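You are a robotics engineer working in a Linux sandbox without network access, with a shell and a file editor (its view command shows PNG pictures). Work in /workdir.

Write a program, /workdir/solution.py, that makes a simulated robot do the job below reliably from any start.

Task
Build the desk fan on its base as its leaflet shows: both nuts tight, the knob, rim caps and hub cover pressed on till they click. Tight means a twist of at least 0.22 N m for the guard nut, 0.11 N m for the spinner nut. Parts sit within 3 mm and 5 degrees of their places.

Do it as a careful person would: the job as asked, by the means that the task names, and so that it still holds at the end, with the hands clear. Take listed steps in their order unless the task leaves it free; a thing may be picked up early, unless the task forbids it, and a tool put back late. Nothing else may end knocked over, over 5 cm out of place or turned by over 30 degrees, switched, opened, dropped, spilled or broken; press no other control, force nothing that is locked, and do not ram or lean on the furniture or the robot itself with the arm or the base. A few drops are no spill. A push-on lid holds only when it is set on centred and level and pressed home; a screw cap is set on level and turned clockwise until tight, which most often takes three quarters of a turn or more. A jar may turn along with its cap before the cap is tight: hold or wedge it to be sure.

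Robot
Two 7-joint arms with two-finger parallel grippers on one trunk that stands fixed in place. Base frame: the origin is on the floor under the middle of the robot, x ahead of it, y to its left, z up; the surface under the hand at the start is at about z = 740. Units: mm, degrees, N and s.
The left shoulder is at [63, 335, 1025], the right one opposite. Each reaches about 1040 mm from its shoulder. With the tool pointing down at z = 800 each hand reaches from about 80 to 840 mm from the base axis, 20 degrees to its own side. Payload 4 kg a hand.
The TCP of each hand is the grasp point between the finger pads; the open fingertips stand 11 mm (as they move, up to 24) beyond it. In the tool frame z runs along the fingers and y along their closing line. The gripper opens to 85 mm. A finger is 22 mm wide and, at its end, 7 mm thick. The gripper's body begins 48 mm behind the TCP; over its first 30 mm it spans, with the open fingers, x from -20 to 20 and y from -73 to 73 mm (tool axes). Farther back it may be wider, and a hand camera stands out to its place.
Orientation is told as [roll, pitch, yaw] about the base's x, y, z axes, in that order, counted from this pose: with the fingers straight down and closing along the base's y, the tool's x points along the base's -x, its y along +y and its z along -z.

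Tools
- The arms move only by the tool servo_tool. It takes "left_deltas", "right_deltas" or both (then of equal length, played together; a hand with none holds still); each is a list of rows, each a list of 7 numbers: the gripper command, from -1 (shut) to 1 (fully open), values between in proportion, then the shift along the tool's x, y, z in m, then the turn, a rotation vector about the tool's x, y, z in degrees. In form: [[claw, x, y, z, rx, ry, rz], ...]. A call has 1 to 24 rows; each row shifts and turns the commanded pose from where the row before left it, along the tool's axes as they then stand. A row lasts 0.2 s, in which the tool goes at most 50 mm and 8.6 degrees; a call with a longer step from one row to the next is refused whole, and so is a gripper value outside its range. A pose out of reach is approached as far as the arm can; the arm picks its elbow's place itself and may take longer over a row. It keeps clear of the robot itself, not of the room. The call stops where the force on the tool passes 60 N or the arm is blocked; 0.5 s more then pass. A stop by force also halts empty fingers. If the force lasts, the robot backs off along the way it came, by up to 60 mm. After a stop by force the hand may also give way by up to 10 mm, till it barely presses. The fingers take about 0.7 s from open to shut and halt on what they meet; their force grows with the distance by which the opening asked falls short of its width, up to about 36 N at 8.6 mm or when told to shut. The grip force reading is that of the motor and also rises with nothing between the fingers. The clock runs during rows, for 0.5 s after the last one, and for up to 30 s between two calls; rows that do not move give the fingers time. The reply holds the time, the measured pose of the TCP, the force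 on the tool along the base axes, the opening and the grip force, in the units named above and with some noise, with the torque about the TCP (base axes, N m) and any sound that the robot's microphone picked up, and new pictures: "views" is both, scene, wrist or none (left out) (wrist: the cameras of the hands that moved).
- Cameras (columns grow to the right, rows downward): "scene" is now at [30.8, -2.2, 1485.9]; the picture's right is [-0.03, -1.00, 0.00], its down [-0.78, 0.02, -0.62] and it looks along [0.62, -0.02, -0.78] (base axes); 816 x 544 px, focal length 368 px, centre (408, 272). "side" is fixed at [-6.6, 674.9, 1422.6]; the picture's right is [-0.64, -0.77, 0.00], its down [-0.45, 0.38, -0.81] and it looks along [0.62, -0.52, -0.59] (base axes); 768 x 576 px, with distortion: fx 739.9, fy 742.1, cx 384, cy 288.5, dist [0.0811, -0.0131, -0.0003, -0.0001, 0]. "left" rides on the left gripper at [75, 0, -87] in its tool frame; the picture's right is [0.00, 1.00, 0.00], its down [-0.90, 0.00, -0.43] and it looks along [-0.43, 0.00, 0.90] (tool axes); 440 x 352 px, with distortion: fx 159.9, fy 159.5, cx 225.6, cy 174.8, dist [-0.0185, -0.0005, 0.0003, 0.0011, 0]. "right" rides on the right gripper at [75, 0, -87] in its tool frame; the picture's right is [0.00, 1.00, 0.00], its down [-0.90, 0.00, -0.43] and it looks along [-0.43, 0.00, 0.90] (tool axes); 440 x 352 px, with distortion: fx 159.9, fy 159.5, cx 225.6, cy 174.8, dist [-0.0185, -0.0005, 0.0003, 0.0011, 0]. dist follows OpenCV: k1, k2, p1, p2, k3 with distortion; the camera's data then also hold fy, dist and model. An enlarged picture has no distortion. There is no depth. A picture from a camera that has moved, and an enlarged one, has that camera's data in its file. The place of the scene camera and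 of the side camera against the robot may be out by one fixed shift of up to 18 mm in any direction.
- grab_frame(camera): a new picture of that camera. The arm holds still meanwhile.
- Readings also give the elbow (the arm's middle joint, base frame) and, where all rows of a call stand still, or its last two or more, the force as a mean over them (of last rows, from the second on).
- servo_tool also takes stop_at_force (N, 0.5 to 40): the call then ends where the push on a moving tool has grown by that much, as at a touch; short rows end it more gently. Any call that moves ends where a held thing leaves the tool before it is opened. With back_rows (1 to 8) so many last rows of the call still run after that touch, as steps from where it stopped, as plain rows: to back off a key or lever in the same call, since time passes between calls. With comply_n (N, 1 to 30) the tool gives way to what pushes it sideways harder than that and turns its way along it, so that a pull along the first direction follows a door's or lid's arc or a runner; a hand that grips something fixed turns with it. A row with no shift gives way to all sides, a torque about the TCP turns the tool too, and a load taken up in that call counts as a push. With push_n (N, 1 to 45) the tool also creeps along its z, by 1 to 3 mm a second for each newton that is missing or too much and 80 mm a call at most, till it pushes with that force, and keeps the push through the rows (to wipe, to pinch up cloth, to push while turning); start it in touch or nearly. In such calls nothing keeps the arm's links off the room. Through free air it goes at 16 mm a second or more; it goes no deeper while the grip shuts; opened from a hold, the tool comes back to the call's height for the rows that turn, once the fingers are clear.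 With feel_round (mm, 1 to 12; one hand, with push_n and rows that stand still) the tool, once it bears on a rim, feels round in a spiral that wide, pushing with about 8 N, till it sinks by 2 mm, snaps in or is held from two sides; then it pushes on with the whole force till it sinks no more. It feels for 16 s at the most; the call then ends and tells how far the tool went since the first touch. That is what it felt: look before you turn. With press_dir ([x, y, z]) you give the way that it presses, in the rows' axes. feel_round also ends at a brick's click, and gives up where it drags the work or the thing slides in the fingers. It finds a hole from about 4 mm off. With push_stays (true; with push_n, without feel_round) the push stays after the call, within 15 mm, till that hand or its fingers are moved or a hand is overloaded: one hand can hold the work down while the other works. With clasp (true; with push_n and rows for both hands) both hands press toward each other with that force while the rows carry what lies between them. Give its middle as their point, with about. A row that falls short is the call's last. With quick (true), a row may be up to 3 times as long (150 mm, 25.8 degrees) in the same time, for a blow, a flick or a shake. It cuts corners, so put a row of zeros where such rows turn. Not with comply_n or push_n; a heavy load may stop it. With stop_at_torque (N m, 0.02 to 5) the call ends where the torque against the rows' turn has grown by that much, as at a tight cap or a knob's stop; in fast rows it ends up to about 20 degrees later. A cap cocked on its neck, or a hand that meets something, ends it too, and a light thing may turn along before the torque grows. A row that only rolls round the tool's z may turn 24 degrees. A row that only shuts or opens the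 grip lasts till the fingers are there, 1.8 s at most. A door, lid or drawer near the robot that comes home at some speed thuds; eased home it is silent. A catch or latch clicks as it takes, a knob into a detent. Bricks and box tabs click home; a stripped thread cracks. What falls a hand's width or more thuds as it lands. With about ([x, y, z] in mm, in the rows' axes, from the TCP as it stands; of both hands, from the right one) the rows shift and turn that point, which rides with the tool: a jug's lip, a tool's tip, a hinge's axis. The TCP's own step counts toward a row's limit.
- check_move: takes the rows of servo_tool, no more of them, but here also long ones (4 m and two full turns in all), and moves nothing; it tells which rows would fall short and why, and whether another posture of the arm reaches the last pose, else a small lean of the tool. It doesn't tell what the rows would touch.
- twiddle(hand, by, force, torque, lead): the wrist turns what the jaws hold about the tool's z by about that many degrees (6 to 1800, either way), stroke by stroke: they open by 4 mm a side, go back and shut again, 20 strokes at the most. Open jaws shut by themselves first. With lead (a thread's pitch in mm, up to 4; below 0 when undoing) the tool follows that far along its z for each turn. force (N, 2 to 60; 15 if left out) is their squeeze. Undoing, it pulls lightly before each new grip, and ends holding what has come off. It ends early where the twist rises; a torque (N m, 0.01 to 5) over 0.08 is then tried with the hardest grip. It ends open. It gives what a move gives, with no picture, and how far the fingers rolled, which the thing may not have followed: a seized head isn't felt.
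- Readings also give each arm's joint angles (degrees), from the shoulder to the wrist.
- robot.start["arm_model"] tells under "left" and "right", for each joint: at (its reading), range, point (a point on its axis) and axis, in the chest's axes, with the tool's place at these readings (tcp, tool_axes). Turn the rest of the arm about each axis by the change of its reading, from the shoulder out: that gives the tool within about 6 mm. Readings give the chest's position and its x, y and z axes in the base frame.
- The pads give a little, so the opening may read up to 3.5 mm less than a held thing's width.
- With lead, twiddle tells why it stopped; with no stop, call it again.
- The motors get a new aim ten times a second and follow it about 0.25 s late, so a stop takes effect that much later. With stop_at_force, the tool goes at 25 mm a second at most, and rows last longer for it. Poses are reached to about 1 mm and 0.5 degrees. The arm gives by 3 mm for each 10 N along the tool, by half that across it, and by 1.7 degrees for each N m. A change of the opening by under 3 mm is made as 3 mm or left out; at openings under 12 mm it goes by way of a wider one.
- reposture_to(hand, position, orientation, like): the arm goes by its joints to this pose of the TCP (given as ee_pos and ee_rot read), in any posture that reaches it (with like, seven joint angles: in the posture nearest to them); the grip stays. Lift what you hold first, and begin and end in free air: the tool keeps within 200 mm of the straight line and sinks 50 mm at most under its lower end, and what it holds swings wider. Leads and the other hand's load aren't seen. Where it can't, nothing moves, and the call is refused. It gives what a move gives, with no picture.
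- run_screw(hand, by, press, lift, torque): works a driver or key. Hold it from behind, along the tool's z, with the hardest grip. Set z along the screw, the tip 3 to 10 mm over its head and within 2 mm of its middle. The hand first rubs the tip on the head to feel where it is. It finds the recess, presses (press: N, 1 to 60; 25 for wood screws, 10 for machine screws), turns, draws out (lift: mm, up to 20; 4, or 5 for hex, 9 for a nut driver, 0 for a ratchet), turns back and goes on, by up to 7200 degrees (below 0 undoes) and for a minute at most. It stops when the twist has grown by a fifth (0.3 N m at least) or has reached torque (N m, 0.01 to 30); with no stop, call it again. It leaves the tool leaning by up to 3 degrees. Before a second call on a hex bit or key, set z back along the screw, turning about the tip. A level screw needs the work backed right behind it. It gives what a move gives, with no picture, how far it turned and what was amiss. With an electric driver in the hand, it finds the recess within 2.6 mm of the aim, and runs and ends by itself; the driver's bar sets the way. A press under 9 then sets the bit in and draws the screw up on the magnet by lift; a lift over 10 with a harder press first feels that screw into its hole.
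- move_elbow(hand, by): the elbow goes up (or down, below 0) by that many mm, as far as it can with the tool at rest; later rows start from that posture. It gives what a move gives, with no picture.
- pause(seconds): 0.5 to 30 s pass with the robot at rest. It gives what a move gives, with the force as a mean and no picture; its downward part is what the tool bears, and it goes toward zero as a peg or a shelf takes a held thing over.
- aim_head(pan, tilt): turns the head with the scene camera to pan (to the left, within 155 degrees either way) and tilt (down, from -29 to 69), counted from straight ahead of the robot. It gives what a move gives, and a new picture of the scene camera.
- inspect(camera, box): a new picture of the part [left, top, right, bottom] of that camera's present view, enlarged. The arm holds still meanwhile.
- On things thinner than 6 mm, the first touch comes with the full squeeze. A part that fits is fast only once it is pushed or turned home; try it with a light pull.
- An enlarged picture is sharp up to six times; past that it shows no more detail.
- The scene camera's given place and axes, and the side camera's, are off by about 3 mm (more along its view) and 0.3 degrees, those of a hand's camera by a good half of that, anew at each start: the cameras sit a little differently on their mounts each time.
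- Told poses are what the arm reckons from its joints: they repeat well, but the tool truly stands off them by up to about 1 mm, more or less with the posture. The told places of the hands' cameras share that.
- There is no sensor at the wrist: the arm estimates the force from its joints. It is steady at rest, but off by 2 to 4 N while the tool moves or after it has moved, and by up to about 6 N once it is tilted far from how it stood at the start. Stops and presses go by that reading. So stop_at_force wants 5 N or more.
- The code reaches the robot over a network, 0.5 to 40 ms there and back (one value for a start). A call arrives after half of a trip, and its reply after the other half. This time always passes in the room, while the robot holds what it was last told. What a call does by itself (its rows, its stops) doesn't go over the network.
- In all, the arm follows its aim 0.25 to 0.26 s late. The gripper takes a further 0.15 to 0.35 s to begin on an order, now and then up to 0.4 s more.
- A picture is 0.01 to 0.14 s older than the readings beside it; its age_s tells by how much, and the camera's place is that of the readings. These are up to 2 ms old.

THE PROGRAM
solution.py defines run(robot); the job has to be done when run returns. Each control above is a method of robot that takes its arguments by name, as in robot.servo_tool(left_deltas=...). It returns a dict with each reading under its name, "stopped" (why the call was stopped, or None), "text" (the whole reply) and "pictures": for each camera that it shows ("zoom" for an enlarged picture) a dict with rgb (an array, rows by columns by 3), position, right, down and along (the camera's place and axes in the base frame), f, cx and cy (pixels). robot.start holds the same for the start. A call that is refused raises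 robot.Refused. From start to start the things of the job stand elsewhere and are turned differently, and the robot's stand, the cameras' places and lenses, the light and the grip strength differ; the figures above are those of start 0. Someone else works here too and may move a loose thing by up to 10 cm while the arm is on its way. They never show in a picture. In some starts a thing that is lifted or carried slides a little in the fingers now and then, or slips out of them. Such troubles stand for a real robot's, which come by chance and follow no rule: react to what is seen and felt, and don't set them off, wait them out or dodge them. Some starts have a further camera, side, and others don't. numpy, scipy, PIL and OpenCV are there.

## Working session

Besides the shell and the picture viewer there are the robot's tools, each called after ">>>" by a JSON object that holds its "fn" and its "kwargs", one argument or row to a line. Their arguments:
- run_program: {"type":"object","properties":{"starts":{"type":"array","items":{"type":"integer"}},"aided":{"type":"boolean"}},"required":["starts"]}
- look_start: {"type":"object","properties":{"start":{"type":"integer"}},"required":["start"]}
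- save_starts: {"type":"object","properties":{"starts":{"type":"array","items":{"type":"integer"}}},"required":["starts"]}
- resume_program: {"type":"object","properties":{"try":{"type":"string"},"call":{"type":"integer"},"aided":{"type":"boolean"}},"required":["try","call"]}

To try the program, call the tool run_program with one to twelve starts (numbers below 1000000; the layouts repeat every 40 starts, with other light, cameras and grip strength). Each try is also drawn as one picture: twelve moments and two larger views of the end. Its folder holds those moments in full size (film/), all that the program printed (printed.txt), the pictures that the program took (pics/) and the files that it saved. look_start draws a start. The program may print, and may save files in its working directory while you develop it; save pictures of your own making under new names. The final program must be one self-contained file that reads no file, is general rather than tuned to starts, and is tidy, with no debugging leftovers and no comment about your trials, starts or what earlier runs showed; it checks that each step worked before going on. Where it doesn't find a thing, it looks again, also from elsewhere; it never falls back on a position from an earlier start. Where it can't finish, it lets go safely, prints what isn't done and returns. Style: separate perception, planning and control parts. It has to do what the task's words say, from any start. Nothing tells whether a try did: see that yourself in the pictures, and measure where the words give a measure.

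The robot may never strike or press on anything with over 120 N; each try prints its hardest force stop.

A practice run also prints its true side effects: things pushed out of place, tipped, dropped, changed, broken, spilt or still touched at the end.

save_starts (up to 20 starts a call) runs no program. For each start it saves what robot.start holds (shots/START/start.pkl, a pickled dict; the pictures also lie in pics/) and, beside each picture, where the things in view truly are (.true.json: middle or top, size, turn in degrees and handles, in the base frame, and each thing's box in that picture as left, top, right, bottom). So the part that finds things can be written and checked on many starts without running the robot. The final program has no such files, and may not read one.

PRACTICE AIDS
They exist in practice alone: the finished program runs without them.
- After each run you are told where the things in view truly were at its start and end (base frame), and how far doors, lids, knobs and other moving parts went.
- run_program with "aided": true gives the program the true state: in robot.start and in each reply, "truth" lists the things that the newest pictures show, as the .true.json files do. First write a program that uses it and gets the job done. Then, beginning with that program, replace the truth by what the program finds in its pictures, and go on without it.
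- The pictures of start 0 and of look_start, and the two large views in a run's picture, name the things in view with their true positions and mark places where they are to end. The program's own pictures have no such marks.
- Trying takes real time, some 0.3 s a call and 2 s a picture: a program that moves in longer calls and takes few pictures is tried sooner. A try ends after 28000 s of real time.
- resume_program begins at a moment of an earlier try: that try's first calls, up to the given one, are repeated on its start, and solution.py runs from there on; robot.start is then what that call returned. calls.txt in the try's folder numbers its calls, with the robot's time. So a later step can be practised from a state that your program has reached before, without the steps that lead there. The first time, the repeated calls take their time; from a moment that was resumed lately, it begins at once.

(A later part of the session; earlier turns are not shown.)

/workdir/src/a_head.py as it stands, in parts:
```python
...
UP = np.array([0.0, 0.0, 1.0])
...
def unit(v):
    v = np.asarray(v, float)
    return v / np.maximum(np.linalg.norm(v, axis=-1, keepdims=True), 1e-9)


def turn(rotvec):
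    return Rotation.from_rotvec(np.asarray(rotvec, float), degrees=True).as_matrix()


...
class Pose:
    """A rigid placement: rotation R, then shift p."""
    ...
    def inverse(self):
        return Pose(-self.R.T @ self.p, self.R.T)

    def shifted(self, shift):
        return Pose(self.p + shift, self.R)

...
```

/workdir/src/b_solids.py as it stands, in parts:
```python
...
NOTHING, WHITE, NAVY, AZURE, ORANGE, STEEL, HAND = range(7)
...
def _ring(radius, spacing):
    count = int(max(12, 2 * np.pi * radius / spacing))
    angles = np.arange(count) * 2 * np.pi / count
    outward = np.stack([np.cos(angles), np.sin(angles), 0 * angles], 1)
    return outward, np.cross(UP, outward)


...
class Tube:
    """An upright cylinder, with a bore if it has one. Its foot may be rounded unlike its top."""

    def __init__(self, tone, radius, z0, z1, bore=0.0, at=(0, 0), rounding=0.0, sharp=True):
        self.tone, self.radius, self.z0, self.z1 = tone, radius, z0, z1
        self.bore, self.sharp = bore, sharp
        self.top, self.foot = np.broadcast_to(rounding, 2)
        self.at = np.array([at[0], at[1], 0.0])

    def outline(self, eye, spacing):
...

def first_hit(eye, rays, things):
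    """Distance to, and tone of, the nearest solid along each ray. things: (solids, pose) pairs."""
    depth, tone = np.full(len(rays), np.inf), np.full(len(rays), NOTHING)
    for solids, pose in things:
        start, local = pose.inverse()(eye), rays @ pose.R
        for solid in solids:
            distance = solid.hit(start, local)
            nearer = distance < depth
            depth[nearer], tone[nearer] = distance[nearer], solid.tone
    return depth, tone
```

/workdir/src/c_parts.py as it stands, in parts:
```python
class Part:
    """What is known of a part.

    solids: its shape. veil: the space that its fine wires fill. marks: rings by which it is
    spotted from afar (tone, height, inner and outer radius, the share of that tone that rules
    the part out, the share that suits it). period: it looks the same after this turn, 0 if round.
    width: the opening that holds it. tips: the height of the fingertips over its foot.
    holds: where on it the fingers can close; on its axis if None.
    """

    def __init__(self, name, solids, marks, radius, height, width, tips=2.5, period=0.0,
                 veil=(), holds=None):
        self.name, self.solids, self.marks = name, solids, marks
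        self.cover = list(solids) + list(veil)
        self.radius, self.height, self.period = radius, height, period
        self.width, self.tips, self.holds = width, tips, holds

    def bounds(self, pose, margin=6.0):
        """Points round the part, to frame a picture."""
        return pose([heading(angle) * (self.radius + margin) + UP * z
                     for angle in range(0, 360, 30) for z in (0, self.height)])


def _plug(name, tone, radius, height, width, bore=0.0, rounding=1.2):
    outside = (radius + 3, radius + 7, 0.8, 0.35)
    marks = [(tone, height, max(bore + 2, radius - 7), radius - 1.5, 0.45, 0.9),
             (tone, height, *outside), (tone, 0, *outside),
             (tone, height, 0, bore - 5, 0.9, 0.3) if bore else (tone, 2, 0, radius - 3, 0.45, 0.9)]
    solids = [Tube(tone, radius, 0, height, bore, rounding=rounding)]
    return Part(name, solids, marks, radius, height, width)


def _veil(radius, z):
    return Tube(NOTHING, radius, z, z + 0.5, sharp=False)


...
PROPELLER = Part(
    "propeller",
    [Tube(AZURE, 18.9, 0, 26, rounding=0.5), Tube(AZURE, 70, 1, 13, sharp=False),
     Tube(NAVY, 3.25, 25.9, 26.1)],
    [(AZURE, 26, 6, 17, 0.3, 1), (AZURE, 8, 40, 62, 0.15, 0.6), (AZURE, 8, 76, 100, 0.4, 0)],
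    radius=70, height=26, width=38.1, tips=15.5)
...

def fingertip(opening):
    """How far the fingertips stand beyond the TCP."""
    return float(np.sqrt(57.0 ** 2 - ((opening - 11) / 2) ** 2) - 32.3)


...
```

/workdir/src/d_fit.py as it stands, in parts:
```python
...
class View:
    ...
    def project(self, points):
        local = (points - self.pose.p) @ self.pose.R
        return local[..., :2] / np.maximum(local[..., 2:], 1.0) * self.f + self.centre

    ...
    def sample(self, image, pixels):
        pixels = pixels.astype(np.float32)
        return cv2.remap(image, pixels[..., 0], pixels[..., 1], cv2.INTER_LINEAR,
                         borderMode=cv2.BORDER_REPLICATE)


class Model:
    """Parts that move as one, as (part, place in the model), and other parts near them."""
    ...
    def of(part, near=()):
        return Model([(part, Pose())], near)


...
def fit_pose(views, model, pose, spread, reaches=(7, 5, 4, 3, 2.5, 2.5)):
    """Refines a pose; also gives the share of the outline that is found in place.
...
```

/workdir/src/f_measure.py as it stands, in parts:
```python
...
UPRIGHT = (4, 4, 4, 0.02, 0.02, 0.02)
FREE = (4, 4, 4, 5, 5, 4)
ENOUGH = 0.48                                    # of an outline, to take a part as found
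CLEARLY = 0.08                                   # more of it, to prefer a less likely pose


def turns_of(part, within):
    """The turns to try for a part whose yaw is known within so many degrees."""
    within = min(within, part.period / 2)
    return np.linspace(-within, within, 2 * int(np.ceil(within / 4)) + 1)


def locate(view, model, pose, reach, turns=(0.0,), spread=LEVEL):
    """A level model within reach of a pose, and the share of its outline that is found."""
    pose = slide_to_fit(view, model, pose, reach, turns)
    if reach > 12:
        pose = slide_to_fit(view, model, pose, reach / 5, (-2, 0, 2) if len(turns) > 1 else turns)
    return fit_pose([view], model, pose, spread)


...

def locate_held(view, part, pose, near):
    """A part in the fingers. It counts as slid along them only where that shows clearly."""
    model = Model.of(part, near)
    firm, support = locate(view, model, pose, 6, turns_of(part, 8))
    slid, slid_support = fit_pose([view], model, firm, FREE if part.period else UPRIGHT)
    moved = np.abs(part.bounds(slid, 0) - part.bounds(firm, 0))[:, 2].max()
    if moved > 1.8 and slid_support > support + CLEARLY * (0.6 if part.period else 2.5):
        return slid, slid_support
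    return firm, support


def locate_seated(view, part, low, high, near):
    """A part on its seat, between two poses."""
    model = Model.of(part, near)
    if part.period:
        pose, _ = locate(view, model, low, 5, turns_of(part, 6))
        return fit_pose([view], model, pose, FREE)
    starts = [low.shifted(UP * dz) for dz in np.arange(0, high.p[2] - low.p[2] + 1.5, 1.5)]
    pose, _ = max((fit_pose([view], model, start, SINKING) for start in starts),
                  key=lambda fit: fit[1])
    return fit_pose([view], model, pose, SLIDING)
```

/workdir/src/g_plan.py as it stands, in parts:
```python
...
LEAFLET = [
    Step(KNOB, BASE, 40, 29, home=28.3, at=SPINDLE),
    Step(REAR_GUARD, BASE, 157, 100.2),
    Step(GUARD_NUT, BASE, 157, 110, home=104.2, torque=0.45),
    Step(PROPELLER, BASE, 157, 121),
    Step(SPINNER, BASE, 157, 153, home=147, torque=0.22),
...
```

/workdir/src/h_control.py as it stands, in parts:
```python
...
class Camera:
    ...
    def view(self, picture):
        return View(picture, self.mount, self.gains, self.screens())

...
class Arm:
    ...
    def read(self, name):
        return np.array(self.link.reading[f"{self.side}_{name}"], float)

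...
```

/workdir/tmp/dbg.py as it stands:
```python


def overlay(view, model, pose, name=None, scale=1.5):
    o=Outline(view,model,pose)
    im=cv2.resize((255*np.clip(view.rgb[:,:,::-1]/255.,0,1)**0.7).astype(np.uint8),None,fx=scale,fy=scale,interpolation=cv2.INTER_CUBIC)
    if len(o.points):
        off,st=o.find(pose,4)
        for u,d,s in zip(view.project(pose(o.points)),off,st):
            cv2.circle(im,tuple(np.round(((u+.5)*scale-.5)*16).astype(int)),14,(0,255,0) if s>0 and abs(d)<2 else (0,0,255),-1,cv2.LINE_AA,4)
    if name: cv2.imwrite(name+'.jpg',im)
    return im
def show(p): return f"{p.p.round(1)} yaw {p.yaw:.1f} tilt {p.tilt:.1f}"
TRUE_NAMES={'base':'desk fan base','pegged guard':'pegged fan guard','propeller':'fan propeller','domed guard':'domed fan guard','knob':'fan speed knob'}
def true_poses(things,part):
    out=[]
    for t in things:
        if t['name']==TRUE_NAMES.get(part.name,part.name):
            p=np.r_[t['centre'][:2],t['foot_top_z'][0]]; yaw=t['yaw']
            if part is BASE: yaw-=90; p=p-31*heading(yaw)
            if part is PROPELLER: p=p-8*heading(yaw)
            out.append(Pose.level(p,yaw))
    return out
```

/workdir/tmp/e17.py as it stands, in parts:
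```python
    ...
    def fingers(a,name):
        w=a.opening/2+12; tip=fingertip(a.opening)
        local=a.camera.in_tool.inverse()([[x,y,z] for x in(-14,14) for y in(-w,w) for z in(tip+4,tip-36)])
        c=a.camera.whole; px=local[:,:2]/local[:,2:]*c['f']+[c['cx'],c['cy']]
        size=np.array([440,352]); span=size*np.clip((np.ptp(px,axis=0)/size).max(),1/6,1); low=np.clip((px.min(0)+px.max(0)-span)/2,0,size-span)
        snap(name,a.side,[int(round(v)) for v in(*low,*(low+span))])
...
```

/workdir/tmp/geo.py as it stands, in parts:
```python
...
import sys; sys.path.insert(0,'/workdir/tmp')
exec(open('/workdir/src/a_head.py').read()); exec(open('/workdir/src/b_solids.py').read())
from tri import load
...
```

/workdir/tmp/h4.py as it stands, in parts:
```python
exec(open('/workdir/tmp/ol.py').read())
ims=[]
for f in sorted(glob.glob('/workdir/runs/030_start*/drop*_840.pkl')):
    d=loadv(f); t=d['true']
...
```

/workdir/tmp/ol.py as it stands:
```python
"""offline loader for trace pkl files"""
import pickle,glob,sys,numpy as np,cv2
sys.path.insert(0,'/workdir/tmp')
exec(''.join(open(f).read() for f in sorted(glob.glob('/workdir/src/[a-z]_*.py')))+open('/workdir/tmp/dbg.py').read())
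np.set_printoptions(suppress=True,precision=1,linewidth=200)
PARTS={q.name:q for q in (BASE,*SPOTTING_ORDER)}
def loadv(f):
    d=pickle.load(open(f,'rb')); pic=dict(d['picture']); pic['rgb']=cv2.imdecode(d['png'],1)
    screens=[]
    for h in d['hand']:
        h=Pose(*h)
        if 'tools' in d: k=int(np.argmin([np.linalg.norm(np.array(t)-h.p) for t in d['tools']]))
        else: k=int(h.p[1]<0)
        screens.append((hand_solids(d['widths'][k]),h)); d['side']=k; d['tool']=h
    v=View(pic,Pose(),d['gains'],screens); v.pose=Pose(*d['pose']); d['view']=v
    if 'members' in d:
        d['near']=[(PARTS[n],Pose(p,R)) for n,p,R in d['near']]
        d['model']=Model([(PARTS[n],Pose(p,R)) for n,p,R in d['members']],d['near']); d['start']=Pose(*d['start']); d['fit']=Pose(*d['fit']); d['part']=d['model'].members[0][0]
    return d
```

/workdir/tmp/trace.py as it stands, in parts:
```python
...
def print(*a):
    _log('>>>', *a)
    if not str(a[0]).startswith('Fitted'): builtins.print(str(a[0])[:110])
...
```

View /workdir/tmp/m.png

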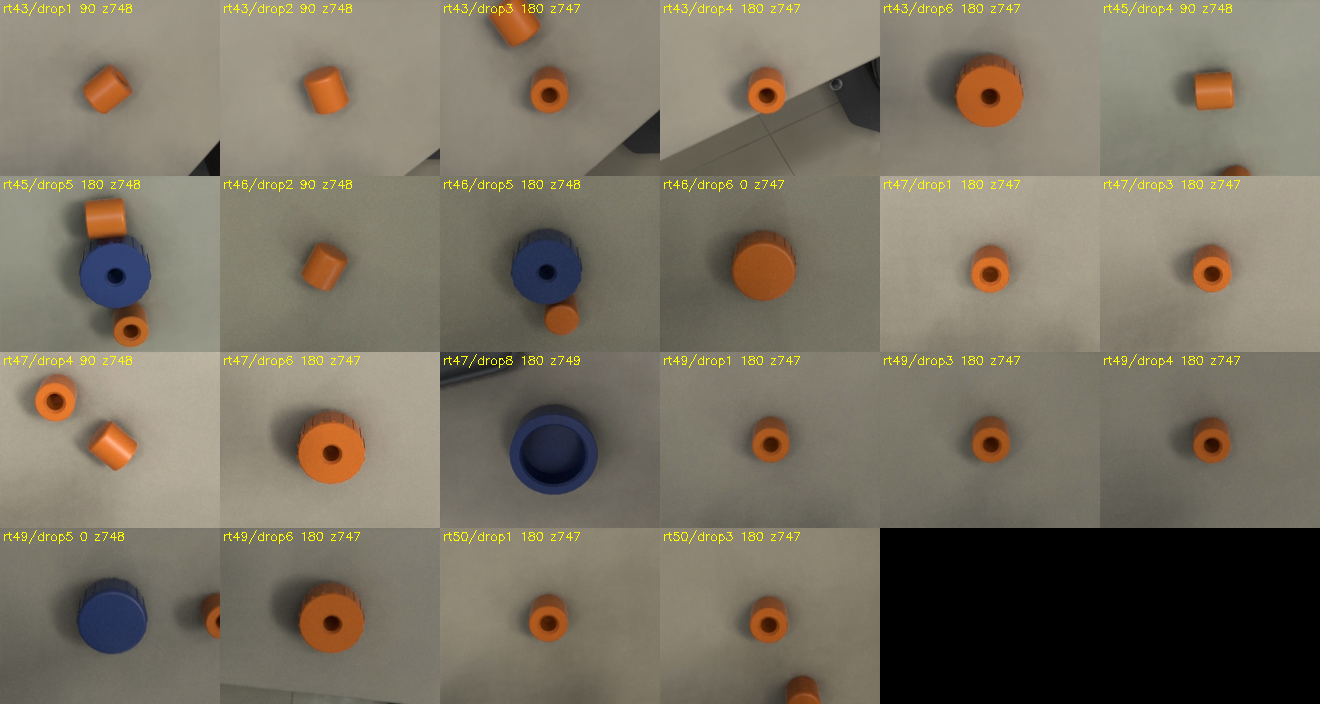

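```bash
cd /workdir; python3 - <<'EOF'
def sub(p, a, b):
    s = open(p).read(); assert s.count(a) == 1, (p, a, s.count(a)); open(p, 'w').write(s.replace(a, b))
B='src/b_solids.py'; C='src/c_parts.py'; F='src/f_measure.py'
sub(B, '''    """An upright cylinder, with a bore if it has one. Its foot may be rounded unlike its top."""''',
       '''    """An upright cylinder, with a bore if it has one. rounding: one value, or top and foot."""''')
sub(B, '''def first_hit(''', '''class Turned:
    """A solid that is put into another attitude."""

    def __init__(self, solid, pose):
        self.solid, self.pose, self.tone, self.sharp = solid, pose, solid.tone, solid.sharp

    def outline(self, eye, spacing):
        for points, along, out, rounding in self.solid.outline(self.pose.inverse()(eye), spacing):
            yield self.pose(points), along @ self.pose.R.T, out @ self.pose.R.T, rounding

    def hit(self, eye, rays):
        return self.solid.hit(self.pose.inverse()(eye), rays @ self.pose.R)


def first_hit(''')
sub(B, '''    holds: where on it the fingers can close; on its axis if None.
    """
''', '''    holds: where on it the fingers can close; on its axis if None.

    A plug has a socket in its foot. Once dropped it may be lying or inverted; these stances
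    are parts of their own, whose upright is the plug.
    """
''')
sub(B, '''        self.width, self.tips, self.holds = width, tips, holds
''', '''        self.width, self.tips, self.holds = width, tips, holds
        self.tone, self.upright = marks[0][0], self
        self.socket = self.lying = self.inverted = None

    @property
    def fallen(self):
        return self.upright is not self
''')
s=open(C).read(); a=s.index('def _plug('); b=s.index('def _veil')
s=s[:a]+'''def _round_part(name, tone, radius, height, width, bore=0.0, rounding=(1.2, 0.3)):
    outside = (radius + 3, radius + 7, 0.8, 0.35)
    marks = [(tone, height, max(bore + 2, radius - 7), radius - 1.5, 0.45, 0.9),
             (tone, height, *outside), (tone, 0, *outside),
             (tone, height, 0, bore - 5, 0.9, 0.3) if bore else (tone, 2, 0, radius - 3, 0.45, 0.9)]
    solids = [Tube(tone, radius, 0, height, bore, rounding=rounding)]
    return Part(name, solids, marks, radius, height, width)


def _plug(name, tone, radius, height, width, socket):
    """A plug with its fallen stances. Lying, it has its socket toward +x."""
    plug = _round_part(name, tone, radius, height, width)
    on_side = Turned(plug.solids[0], Pose((height / 2, 0, radius), turn([0, -90, 0])))
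    on_top = Turned(plug.solids[0], Pose((0, 0, height), turn([180, 0, 0])))
    plug.lying = Part(name, [on_side], plug.marks, np.hypot(radius, height / 2), 2 * radius, width,
                      tips=max(radius - 7, 2.5), period=180, holds=[Pose(), Pose(R=turn(UP * 180))])
    plug.inverted = Part(name, [on_top], plug.marks, radius, height, width, tips=6)
    plug.socket, plug.lying.upright, plug.inverted.upright = socket, plug, plug
    return plug


'''+s[b:]
a=s.index('KNOB = '); b=s.index('def fingertip')
s=s[:a]+'''GUARD_NUT = _round_part("guard nut", WHITE, 23.3, 12.6, 45.6, bore=14.4, rounding=(0.5, 0))
KNOB = _plug("knob", NAVY, 13.88, 16, 27.6, socket=3.3)
SPINNER = _plug("spinner nut", ORANGE, 12.96, 15, 25.7, socket=3.3)
RIM_CAP = _plug("rim cap", ORANGE, 7.42, 15, 14.9, socket=3.3)
HUB_COVER = _plug("hub cover", NAVY, 20.97, 17, 41.2, socket=14.5)


'''+s[b:]
open(C,'w').write(s)

s=open(F).read(); a=s.index('def locate_held'); b=s.index('def locate_seated')
s=s[:a]+'''def socket_darkness(view, plug, end):
    """How much darker a plug's end face is inside its socket's edge than outside, as a log."""
    ring = _ring(1, 0.2)[0]
    inner, outer = (view.sample(view.cues, view.project(end(ring * radius))[None])[0, :, 0]
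                    for radius in (plug.socket - 1.5, plug.socket + 2))
    return float(np.log((outer + 6) / (inner + 6)).mean())


def locate_loose(view, part, pose, near):
    """A part near a pose on its ground: the part in the stance that it has, its pose, its support.

    A lying plug keeps the way round that it had, unless one of its ends is in plain sight.
    """
    plug = part.upright
    standing, support = locate(view, Model.of(plug, near), pose, 18, turns_of(plug, 45))
    if not plug.socket:
        return plug, standing, support
    lying, lying_support = locate(view, Model.of(plug.lying, near), pose, 18, range(-90, 90, 6))
    if lying_support < support + CLEARLY:
        inverted = socket_darkness(view, plug, standing.shifted(UP * plug.height)) > SOCKET_DARK
        return plug.inverted if inverted else plug, standing, support
    for way in (lying, lying @ Pose(R=turn(UP * 180))):
        end = way @ Pose((plug.height / 2, 0, plug.radius), turn([0, 90, 0]))
        if unit(view.pose.p - end.p) @ end.R[:, 2] > 0.25:
            is_open = socket_darkness(view, plug, end) > SOCKET_DARK
            return plug.lying, way @ Pose(R=turn(UP * (0 if is_open else 180))), lying_support
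    return plug.lying, lying, lying_support


def locate_held(view, part, pose, near):
    """A part in the fingers. It counts as slid along them only where that shows clearly."""
    model = Model.of(part, near)
    firm, support = locate(view, model, pose, 8, turns_of(part, 8))
    slid, slid_support = fit_pose([view], model, firm, FREE if part.period else UPRIGHT)
    moved = np.abs(part.bounds(slid, 0) - part.bounds(firm, 0))[:, 2].max()
    if moved > 1.8 and slid_support > support + CLEARLY * (0.6 if part.period else -0.3):
        return slid, slid_support
    return firm, support


'''+s[b:]
s=s.replace('''prefer a less likely pose
''','''prefer a less likely pose
SOCKET_DARK = 0.15
''')
open(F,'w').write(s)
EOF
cat > tmp/h5.py <<'EOF'
exec(open('/workdir/tmp/ol.py').read())
import time
dk=[]; _s=socket_darkness
def socket_darkness(*a):
    r=_s(*a); dk.append(round(r,2)); return r
def stance(p): return 'up' if not p.fallen else 'LY' if p.holds else 'IN'
for f in sorted(glob.glob('/workdir/runs/030_start*/drop*_840.pkl')):
    out=[]
    for g in (f.replace('_840','_985'),f):
        d=loadv(g); t=d['true']; part=PARTS[d['part']]
        if not part.socket: continue
        c=np.array(t['centre']); dk.clear(); t0=time.time()
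        q,pose,s=locate_loose(d['view'],part,Pose([c[0]+5,c[1]-4,round(t['foot_top_z'][0])]),[])
        out.append(f"{stance(q)} s{s:.2f} d{dk} e{(pose.p-c)[:2]} y{pose.yaw if q.holds else 0:.0f}")
    if out: print(f[-16:-8],part.name[:4],t['tilt'],t['yaw'] if t['tilt']==90 else '',' | '.join(out))
print(time.time()-t0)
import collections; R=collections.defaultdict(list)
for f in sorted(glob.glob('/workdir/runs/031_start*/o*_locate_[rksh]*.pkl')):
    if 'held' in f or 'seated' in f: continue
    d=loadv(f); dk.clear(); q,pose,s=locate_loose(d['view'],d['part'],d['start'],d['near']); R[d['part'].name].append((s,s-d['support'],dk[0] if dk else 9,q.fallen))
for n,l in R.items(): l=np.array(l,float); print(n,len(l),'min',l.min(0).round(2).tolist(),'med',np.median(l,0).round(2).tolist(),'max',l.max(0).round(2).tolist())
EOF
python3 tmp/h5.py
```

```text
Traceback (most recent call last):
  File "<stdin>", line 21, in <module>
  File "<stdin>", line 2, in sub
AssertionError: ('src/b_solids.py', '    holds: where on it the fingers can close; on its axis if None.\n    """\n', 0)
Traceback (most recent call last):
  File "/workdir/tmp/h5.py", line 3, in <module>
    dk=[]; _s=socket_darkness
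              ^^^^^^^^^^^^^^^
NameError: name 'socket_darkness' is not defined
```

```bash
cd /workdir; cat > tmp/ed.py <<'EOF'
def sub(p, a, b):
    s = open(p).read(); assert s.count(a) == 1, (p, a[:60], s.count(a)); open(p, 'w').write(s.replace(a, b))
def between(p, a, b, new):
    s = open(p).read(); assert s.count(a) == 1, (p, a, s.count(a)); i = s.index(a); j = s.index(b, i + 1) if b else len(s); open(p, 'w').write(s[:i] + new + s[j:])
A, B, C, D, E, F, G, H, Z = ('/workdir/src/' + n + '.py' for n in 'a_head b_solids c_parts d_fit e_survey f_measure g_plan h_control z_job'.split())
EOF
python3 - <<'EOF'
exec(open('/workdir/tmp/ed.py').read())
sub(C, '''    holds: where on it the fingers can close; on its axis if None.
    """
''', '''    holds: where on it the fingers can close; on its axis if None.

    A plug has a socket in its foot. Once dropped it may be lying or inverted; these stances
    are parts of their own, whose upright is the plug.
    """
''')
sub(C, '''        self.width, self.tips, self.holds = width, tips, holds
''', '''        self.width, self.tips, self.holds = width, tips, holds
        self.tone, self.upright = marks[0][0], self
        self.socket = self.lying = self.inverted = None

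    @property
    def fallen(self):
        return self.upright is not self
''')
between(C,'def _plug(','def _veil','''def _round_part(name, tone, radius, height, width, bore=0.0, rounding=(1.2, 0.3)):
    outside = (radius + 3, radius + 7, 0.8, 0.35)
    marks = [(tone, height, max(bore + 2, radius - 7), radius - 1.5, 0.45, 0.9),
             (tone, height, *outside), (tone, 0, *outside),
             (tone, height, 0, bore - 5, 0.9, 0.3) if bore else (tone, 2, 0, radius - 3, 0.45, 0.9)]
    solids = [Tube(tone, radius, 0, height, bore, rounding=rounding)]
    return Part(name, solids, marks, radius, height, width)


def _plug(name, tone, radius, height, width, socket):
    """A plug with its fallen stances. Lying, it has its socket toward +x."""
    plug = _round_part(name, tone, radius, height, width)
    on_side = Turned(plug.solids[0], Pose((height / 2, 0, radius), turn([0, -90, 0])))
    on_top = Turned(plug.solids[0], Pose((0, 0, height), turn([180, 0, 0])))
    plug.lying = Part(name, [on_side], plug.marks, np.hypot(radius, height / 2), 2 * radius, width,
                      tips=max(radius - 7, 2.5), period=180, holds=[Pose(), Pose(R=turn(UP * 180))])
    plug.inverted = Part(name, [on_top], plug.marks, radius, height, width, tips=6)
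    plug.socket, plug.lying.upright, plug.inverted.upright = socket, plug, plug
    return plug


''')
between(C,'KNOB = ','def fingertip','''GUARD_NUT = _round_part("guard nut", WHITE, 23.3, 12.6, 45.6, bore=14.4, rounding=(0.5, 0))
KNOB = _plug("knob", NAVY, 13.88, 16, 27.6, socket=3.3)
SPINNER = _plug("spinner nut", ORANGE, 12.96, 15, 25.7, socket=3.3)
RIM_CAP = _plug("rim cap", ORANGE, 7.42, 15, 14.9, socket=3.3)
HUB_COVER = _plug("hub cover", NAVY, 20.97, 17, 41.2, socket=14.5)


''')
between(F,'def locate_held','def locate_seated','''def socket_darkness(view, plug, end):
    """How much darker a plug's end face is inside its socket's edge than outside, as a log."""
    ring = _ring(1, 0.2)[0]
    inner, outer = (view.sample(view.cues, view.project(end(ring * radius))[None])[0, :, 0]
                    for radius in (plug.socket - 1.5, plug.socket + 2))
    return float(np.log((outer + 6) / (inner + 6)).mean())


def locate_loose(view, part, pose, near):
    """A part near a pose on its ground: the part in the stance that it has, its pose, its support.

    A lying plug keeps the way round that it had, unless one of its ends is in plain sight.
    """
    plug = part.upright
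    standing, support = locate(view, Model.of(plug, near), pose, 18, turns_of(plug, 45))
    if not plug.socket:
        return plug, standing, support
    lying, lying_support = locate(view, Model.of(plug.lying, near), pose, 18, range(-90, 90, 6))
    if lying_support < support + CLEARLY:
        inverted = socket_darkness(view, plug, standing.shifted(UP * plug.height)) > SOCKET_DARK
        return plug.inverted if inverted else plug, standing, support
    for way in (lying, lying @ Pose(R=turn(UP * 180))):
        end = way @ Pose((plug.height / 2, 0, plug.radius), turn([0, 90, 0]))
        if unit(view.pose.p - end.p) @ end.R[:, 2] > 0.25:
            is_open = socket_darkness(view, plug, end) > SOCKET_DARK
            return plug.lying, way @ Pose(R=turn(UP * (0 if is_open else 180))), lying_support
    return plug.lying, lying, lying_support


def locate_held(view, part, pose, near):
    """A part in the fingers. It counts as slid along them only where that shows clearly."""
    model = Model.of(part, near)
    firm, support = locate(view, model, pose, 8, turns_of(part, 8))
    slid, slid_support = fit_pose([view], model, firm, FREE if part.period else UPRIGHT)
    moved = np.abs(part.bounds(slid, 0) - part.bounds(firm, 0))[:, 2].max()
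    if moved > 1.8 and slid_support > support + CLEARLY * (0.6 if part.period else -0.3):
        return slid, slid_support
    return firm, support


''')
sub(F,'''prefer a less likely pose
''','''prefer a less likely pose
SOCKET_DARK = 0.15
''')
EOF
python3 tmp/h5.py
```

```text
43/drop1 rim  90 -15.0 LY s0.85 d[] e[0.7 0.5] y75 | LY s0.97 d[] e[0. 1.] y75
43/drop2 rim  90 -115.0 LY s0.93 d[] e[0.2 0.5] y-25 | LY s0.97 d[0.02] e[-0.3  1.1] y154
43/drop3 rim  180  IN s0.90 d[1.15] e[ 0.3 -0.3] y0 | IN s0.96 d[0.94] e[-0.1 -0.1] y0
43/drop4 rim  180  IN s0.90 d[1.29] e[0.6 0.6] y0 | IN s0.99 d[1.05] e[0.4 0.5] y0
43/drop5 knob 0  up s0.86 d[0.01] e[ 0.6 -0.4] y0 | up s0.88 d[0.0] e[ 0.2 -0.3] y0
43/drop6 spin 180  IN s0.88 d[1.26] e[ 0.4 -0.2] y0 | IN s0.85 d[1.17] e[-0.1 -0.2] y0
43/drop8 hub  0  up s0.84 d[-0.0] e[ 2.1 -1. ] y0 | up s0.53 d[0.01] e[ 2.7 -1.1] y0
45/drop4 rim  90 -15.0 LY s1.00 d[] e[-0.2 -1.4] y75 | LY s0.92 d[] e[-0.2 -0.7] y76
45/drop5 knob 180  IN s0.78 d[1.41] e[-0.3 -1.7] y0 | IN s0.56 d[1.2] e[-1.4 -0.9] y0
45/drop6 spin 0  up s0.91 d[0.0] e[ 0.7 -1.6] y0 | up s0.88 d[-0.0] e[ 0.1 -1.1] y0
45/drop8 hub  0  up s0.83 d[0.0] e[0.8 1.8] y0 | up s0.75 d[0.0] e[1.5 1.5] y0
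46/drop2 rim  90 -157.0 LY s0.96 d[] e[1.3 1.1] y-67 | LY s0.95 d[0.03] e[0.4 1.4] y114
46/drop5 knob 180  IN s0.81 d[1.22] e[1.6 0.4] y0 | IN s0.91 d[1.15] e[1.9 0.3] y0
46/drop6 spin 0  up s0.80 d[0.0] e[1.3 1. ] y0 | up s0.79 d[0.0] e[1.7 1.1] y0
46/drop8 hub  0  up s0.83 d[0.01] e[-0.9 -1.4] y0 | up s0.60 d[0.01] e[-0.7 -1.8] y0
47/drop1 rim  180  IN s0.96 d[0.96] e[-0.3  1.1] y0 | IN s0.97 d[0.9] e[-0.1  0.8] y0
47/drop3 rim  180  IN s0.94 d[1.06] e[-0.7  0.6] y0 | IN s0.96 d[1.02] e[-0.7  0.7] y0
47/drop4 rim  90 -66.0 LY s0.82 d[] e[-1.9  0.7] y24 | LY s0.87 d[] e[-2.3  0.4] y24
47/drop5 knob 0  up s0.86 d[0.0] e[-0.9  0.5] y0 | up s0.88 d[0.0] e[-0.7  0.6] y0
47/drop6 spin 180  IN s0.89 d[1.22] e[-0.9  0.6] y0 | IN s0.90 d[1.18] e[-1.1  0.3] y0
47/drop8 hub  180  IN s0.82 d[0.53] e[-1.  -0.1] y0 | IN s0.90 d[0.68] e[-0.4  0.2] y0
49/drop1 rim  180  IN s0.90 d[1.12] e[0.1 0.3] y0 | IN s0.94 d[0.95] e[-0.2  0.1] y0
49/drop3 rim  180  IN s0.87 d[1.18] e[ 0.5 -0.9] y0 | IN s0.95 d[0.99] e[ 0.3 -0.8] y0
49/drop4 rim  180  IN s0.94 d[1.26] e[0.1 0. ] y0 | IN s0.95 d[1.05] e[ 0.1 -0.1] y0
49/drop5 knob 0  up s0.85 d[0.0] e[ 0.2 -0.6] y0 | up s0.89 d[0.01] e[ 0.5 -0.9] y0
49/drop6 spin 180  IN s0.86 d[1.35] e[-0.7  0.4] y0 | IN s0.90 d[1.18] e[-0.3  0.1] y0
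49/drop8 hub  0  up s0.83 d[0.0] e[0.  0.9] y0 | up s0.91 d[0.01] e[-0.4  1. ] y0
50/drop1 rim  180  IN s0.92 d[0.95] e[0.7 0.5] y0 | IN s0.96 d[0.92] e[0.1 0.8] y0
50/drop3 rim  180  IN s0.90 d[1.02] e[0.4 1.4] y0 | IN s0.97 d[0.96] e[-0.1  1.4] y0
50/drop5 knob 0  up s0.79 d[0.01] e[0.5 0.5] y0 | up s0.86 d[-0.0] e[-0.2  0.4] y0
50/drop8 hub  0  up s0.85 d[0.0] e[-0.5 -1.6] y0 | up s0.96 d[0.01] e[-0.9 -1.6] y0
0.11181640625
knob 26 min [0.75, -0.12, -0.01, 0.0] med [0.86, -0.01, 0.0, 0.0] max [0.95, 0.11, 0.01, 0.0]
spinner nut 22 min [0.79, -0.05, -0.01, 0.0] med [0.86, 0.01, 0.0, 0.0] max [0.94, 0.16, 0.03, 0.0]
rim cap 74 min [0.83, -0.06, -0.03, 0.0] med [0.94, 0.01, 0.01, 0.0] max [1.0, 0.09, 0.03, 0.0]
hub cover 18 min [0.77, -0.12, -0.06, 0.0] med [0.94, -0.04, 0.0, 0.0] max [1.0, 0.05, 0.03, 0.0]
```

```bash
cd /workdir; sed -i 's/^SOCKET_DARK = 0.15/SOCKET_DARK = 0.2/' src/f_measure.py; cat > tmp/h6.py <<'EOF'
exec(open('/workdir/tmp/ol.py').read())
import collections; R=collections.defaultdict(list)
for f in sorted(glob.glob('/workdir/runs/0[23][19]_start*/o*_locate_held_[rksh]*.pkl')+glob.glob('/workdir/runs/0[23][19]_start*/o*_locate_held_guard*.pkl')):
    d=loadv(f); pose,s=locate_held(d['view'],d['part'],d['start'],d['near']); m=pose.p-d['start'].p
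    R[d['part'].name].append(s)
    if abs(m[2])>0.5 or s<0.6:
        t=min(true_poses(d['truth'],d['part']),key=lambda t:np.linalg.norm(t.p-pose.p)); print('  held',f[14:32],d['part'].name,f's {s:.2f} moved',m,'err',pose.p-t.p)
print({n:np.percentile(l,[0,10,50]).round(2).tolist() for n,l in R.items()}); R.clear()
for f in sorted(glob.glob('/workdir/runs/0[23][19]_start*/o*_locate_seated_*.pkl')):
    d=loadv(f); part=d['part']
    if part.period or part is PROPELLER: continue
    step=next(s for s in LEAFLET if s.part is part)
    pose,s=locate_seated(d['view'],part,d['start'],d['start'].shifted(UP*(step.rest-step.home)),d['near'])
    tp=true_poses(d['truth'],part); t=min(tp,key=lambda t:np.linalg.norm(t.p-pose.p)) if tp else Pose(); e=pose.p-t.p
    if np.linalg.norm(e)<12:
        R[part.name].append((s,e[2]))
        if s<0.62 or abs(e[2])>1.3: print('  seat',f[14:32],part.name,f's {s:.2f} was {d["support"]:.2f} err',e)
    elif s>0.35: print('  ABSENT',f[14:32],part.name,f's {s:.2f}',pose.p-d['start'].p)
print({n:np.percentile(l,[0,10,50,100],axis=0).T.round(2).tolist() for n,l in R.items()})
EOF
python3 tmp/h6.py
```

```text
  held 029_start14/o094_l rim cap s 1.00 moved [-1.3  0.2 -1.9] err [-1.2  0.3 -2.4]
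  held 029_start2/o104_lo rim cap s 0.37 moved [-1.5  4.7  0. ] err [0.  3.1 2.6]
  held 029_start2/o113_lo rim cap s 0.16 moved [-4.6  2.8  0. ] err [-3.1  1.   2.7]
  held 029_start2/o129_lo rim cap s 0.19 moved [-4.1  2.1  2.2] err [-2.3 -0.6  5. ]
  held 029_start2/o138_lo rim cap s 0.13 moved [-4.5  3.   0. ] err [-3.1  0.7  2.9]
  held 029_start28/o080_l hub cover s 0.57 moved [ 2.7 -2.7 -0. ] err [ 3.6 -0.4  0.5]
  held 029_start8/o075_lo rim cap s 0.58 moved [-2.6 -1.2 -0. ] err [-1.6 -2.4 -0.4]
  held 029_start8/o080_lo rim cap s 0.57 moved [ 1.8 -2.1 -0. ] err [ 3.2 -1.4 -0.6]
  held 031_start35/o075_l rim cap s 1.00 moved [-0.5  0.8 -2. ] err [ 0.3  0.4 -2. ]
  held 031_start36/o014_l knob s 1.00 moved [ 0.4 -0.9  3.8] err [ 0.3 -0.9  0.6]
  held 031_start36/o017_l knob s 1.00 moved [-0.6  0.4  3.8] err [-0.1 -0.7  1.4]
  held 031_start36/o059_l spinner nut s 0.49 moved [ 1.4 -4.4  0. ] err [ 1.3 -5.2 10.9]
{'knob': [0.63, 0.8, 0.94], 'guard nut': [0.72, 0.74, 0.8], 'spinner nut': [0.49, 0.81, 0.94], 'rim cap': [0.13, 0.86, 1.0], 'hub cover': [0.57, 0.82, 0.91]}
  seat 029_start14/o059_l spinner nut s 0.17 was 0.22 err [ 4.2 -7.4 -0.1]
  seat 029_start18/o031_l guard nut s 0.77 was 0.81 err [-0.5  0.1  2.3]
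  seat 029_start20/o038_l guard nut s 0.78 was 0.82 err [-0.2 -1.3  1.4]
  seat 029_start25/o038_l guard nut s 0.90 was 0.87 err [-0.8  0.2  1.6]
  seat 031_start11/o031_l guard nut s 0.71 was 0.73 err [-0.  -1.3  1.5]
  seat 031_start12/o031_l guard nut s 0.81 was 0.85 err [-0.2 -0.1  1.6]
  seat 031_start13/o052_l spinner nut s 0.79 was 0.49 err [ 0.2  0.3 -1.8]
  seat 031_start30/o031_l guard nut s 0.77 was 0.79 err [-0.  -0.3  1.6]
  seat 031_start30/o050_l spinner nut s 0.94 was 0.89 err [ 0.4 -1.3  1.8]
  seat 031_start35/o031_l guard nut s 0.88 was 0.85 err [0.1 0.1 1.4]
  seat 031_start36/o044_l guard nut s 0.96 was 0.92 err [-0.3 -0.8  1.5]
{'guard nut': [[0.66, 0.75, 0.85, 0.96], [-0.46, -0.19, 0.52, 2.27]], 'spinner nut': [[0.17, 0.78, 0.93, 1.0], [-1.84, -0.87, -0.11, 1.82]], 'knob': [[0.85, 0.85, 0.85, 0.85], [0.76, 0.76, 0.76, 0.76]]}
```

```bash
cd /workdir; cat > tmp/h7.py <<'EOF'
exec(open('/workdir/tmp/ol.py').read())
ims=[]
for f in sys.argv[1:]:
    d=loadv(glob.glob(f'/workdir/runs/{f}*.pkl')[0]); pose,s=locate_held(d['view'],d['part'],d['start'],d['near']); print(f,round(s,2),round(d['support'],2),pose.p-d['start'].p,d['fit'].p-d['start'].p)
    ims.append(overlay(d['view'],d['model'],pose,None,1.0))
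cv2.imwrite('/workdir/tmp/m.png',np.hstack(ims))
EOF
python3 tmp/h7.py 029_start28/o080 029_start8/o075 029_start8/o080
```

```text
029_start28/o080 0.57 0.82 [ 2.7 -2.7 -0. ] [ 3.1 -2.7  0. ]
029_start8/o075 0.58 0.55 [-2.6 -1.2 -0. ] [-2.3 -1.4 -0. ]
029_start8/o080 0.57 0.55 [ 1.8 -2.1 -0. ] [ 2.  -1.9 -0. ]
```

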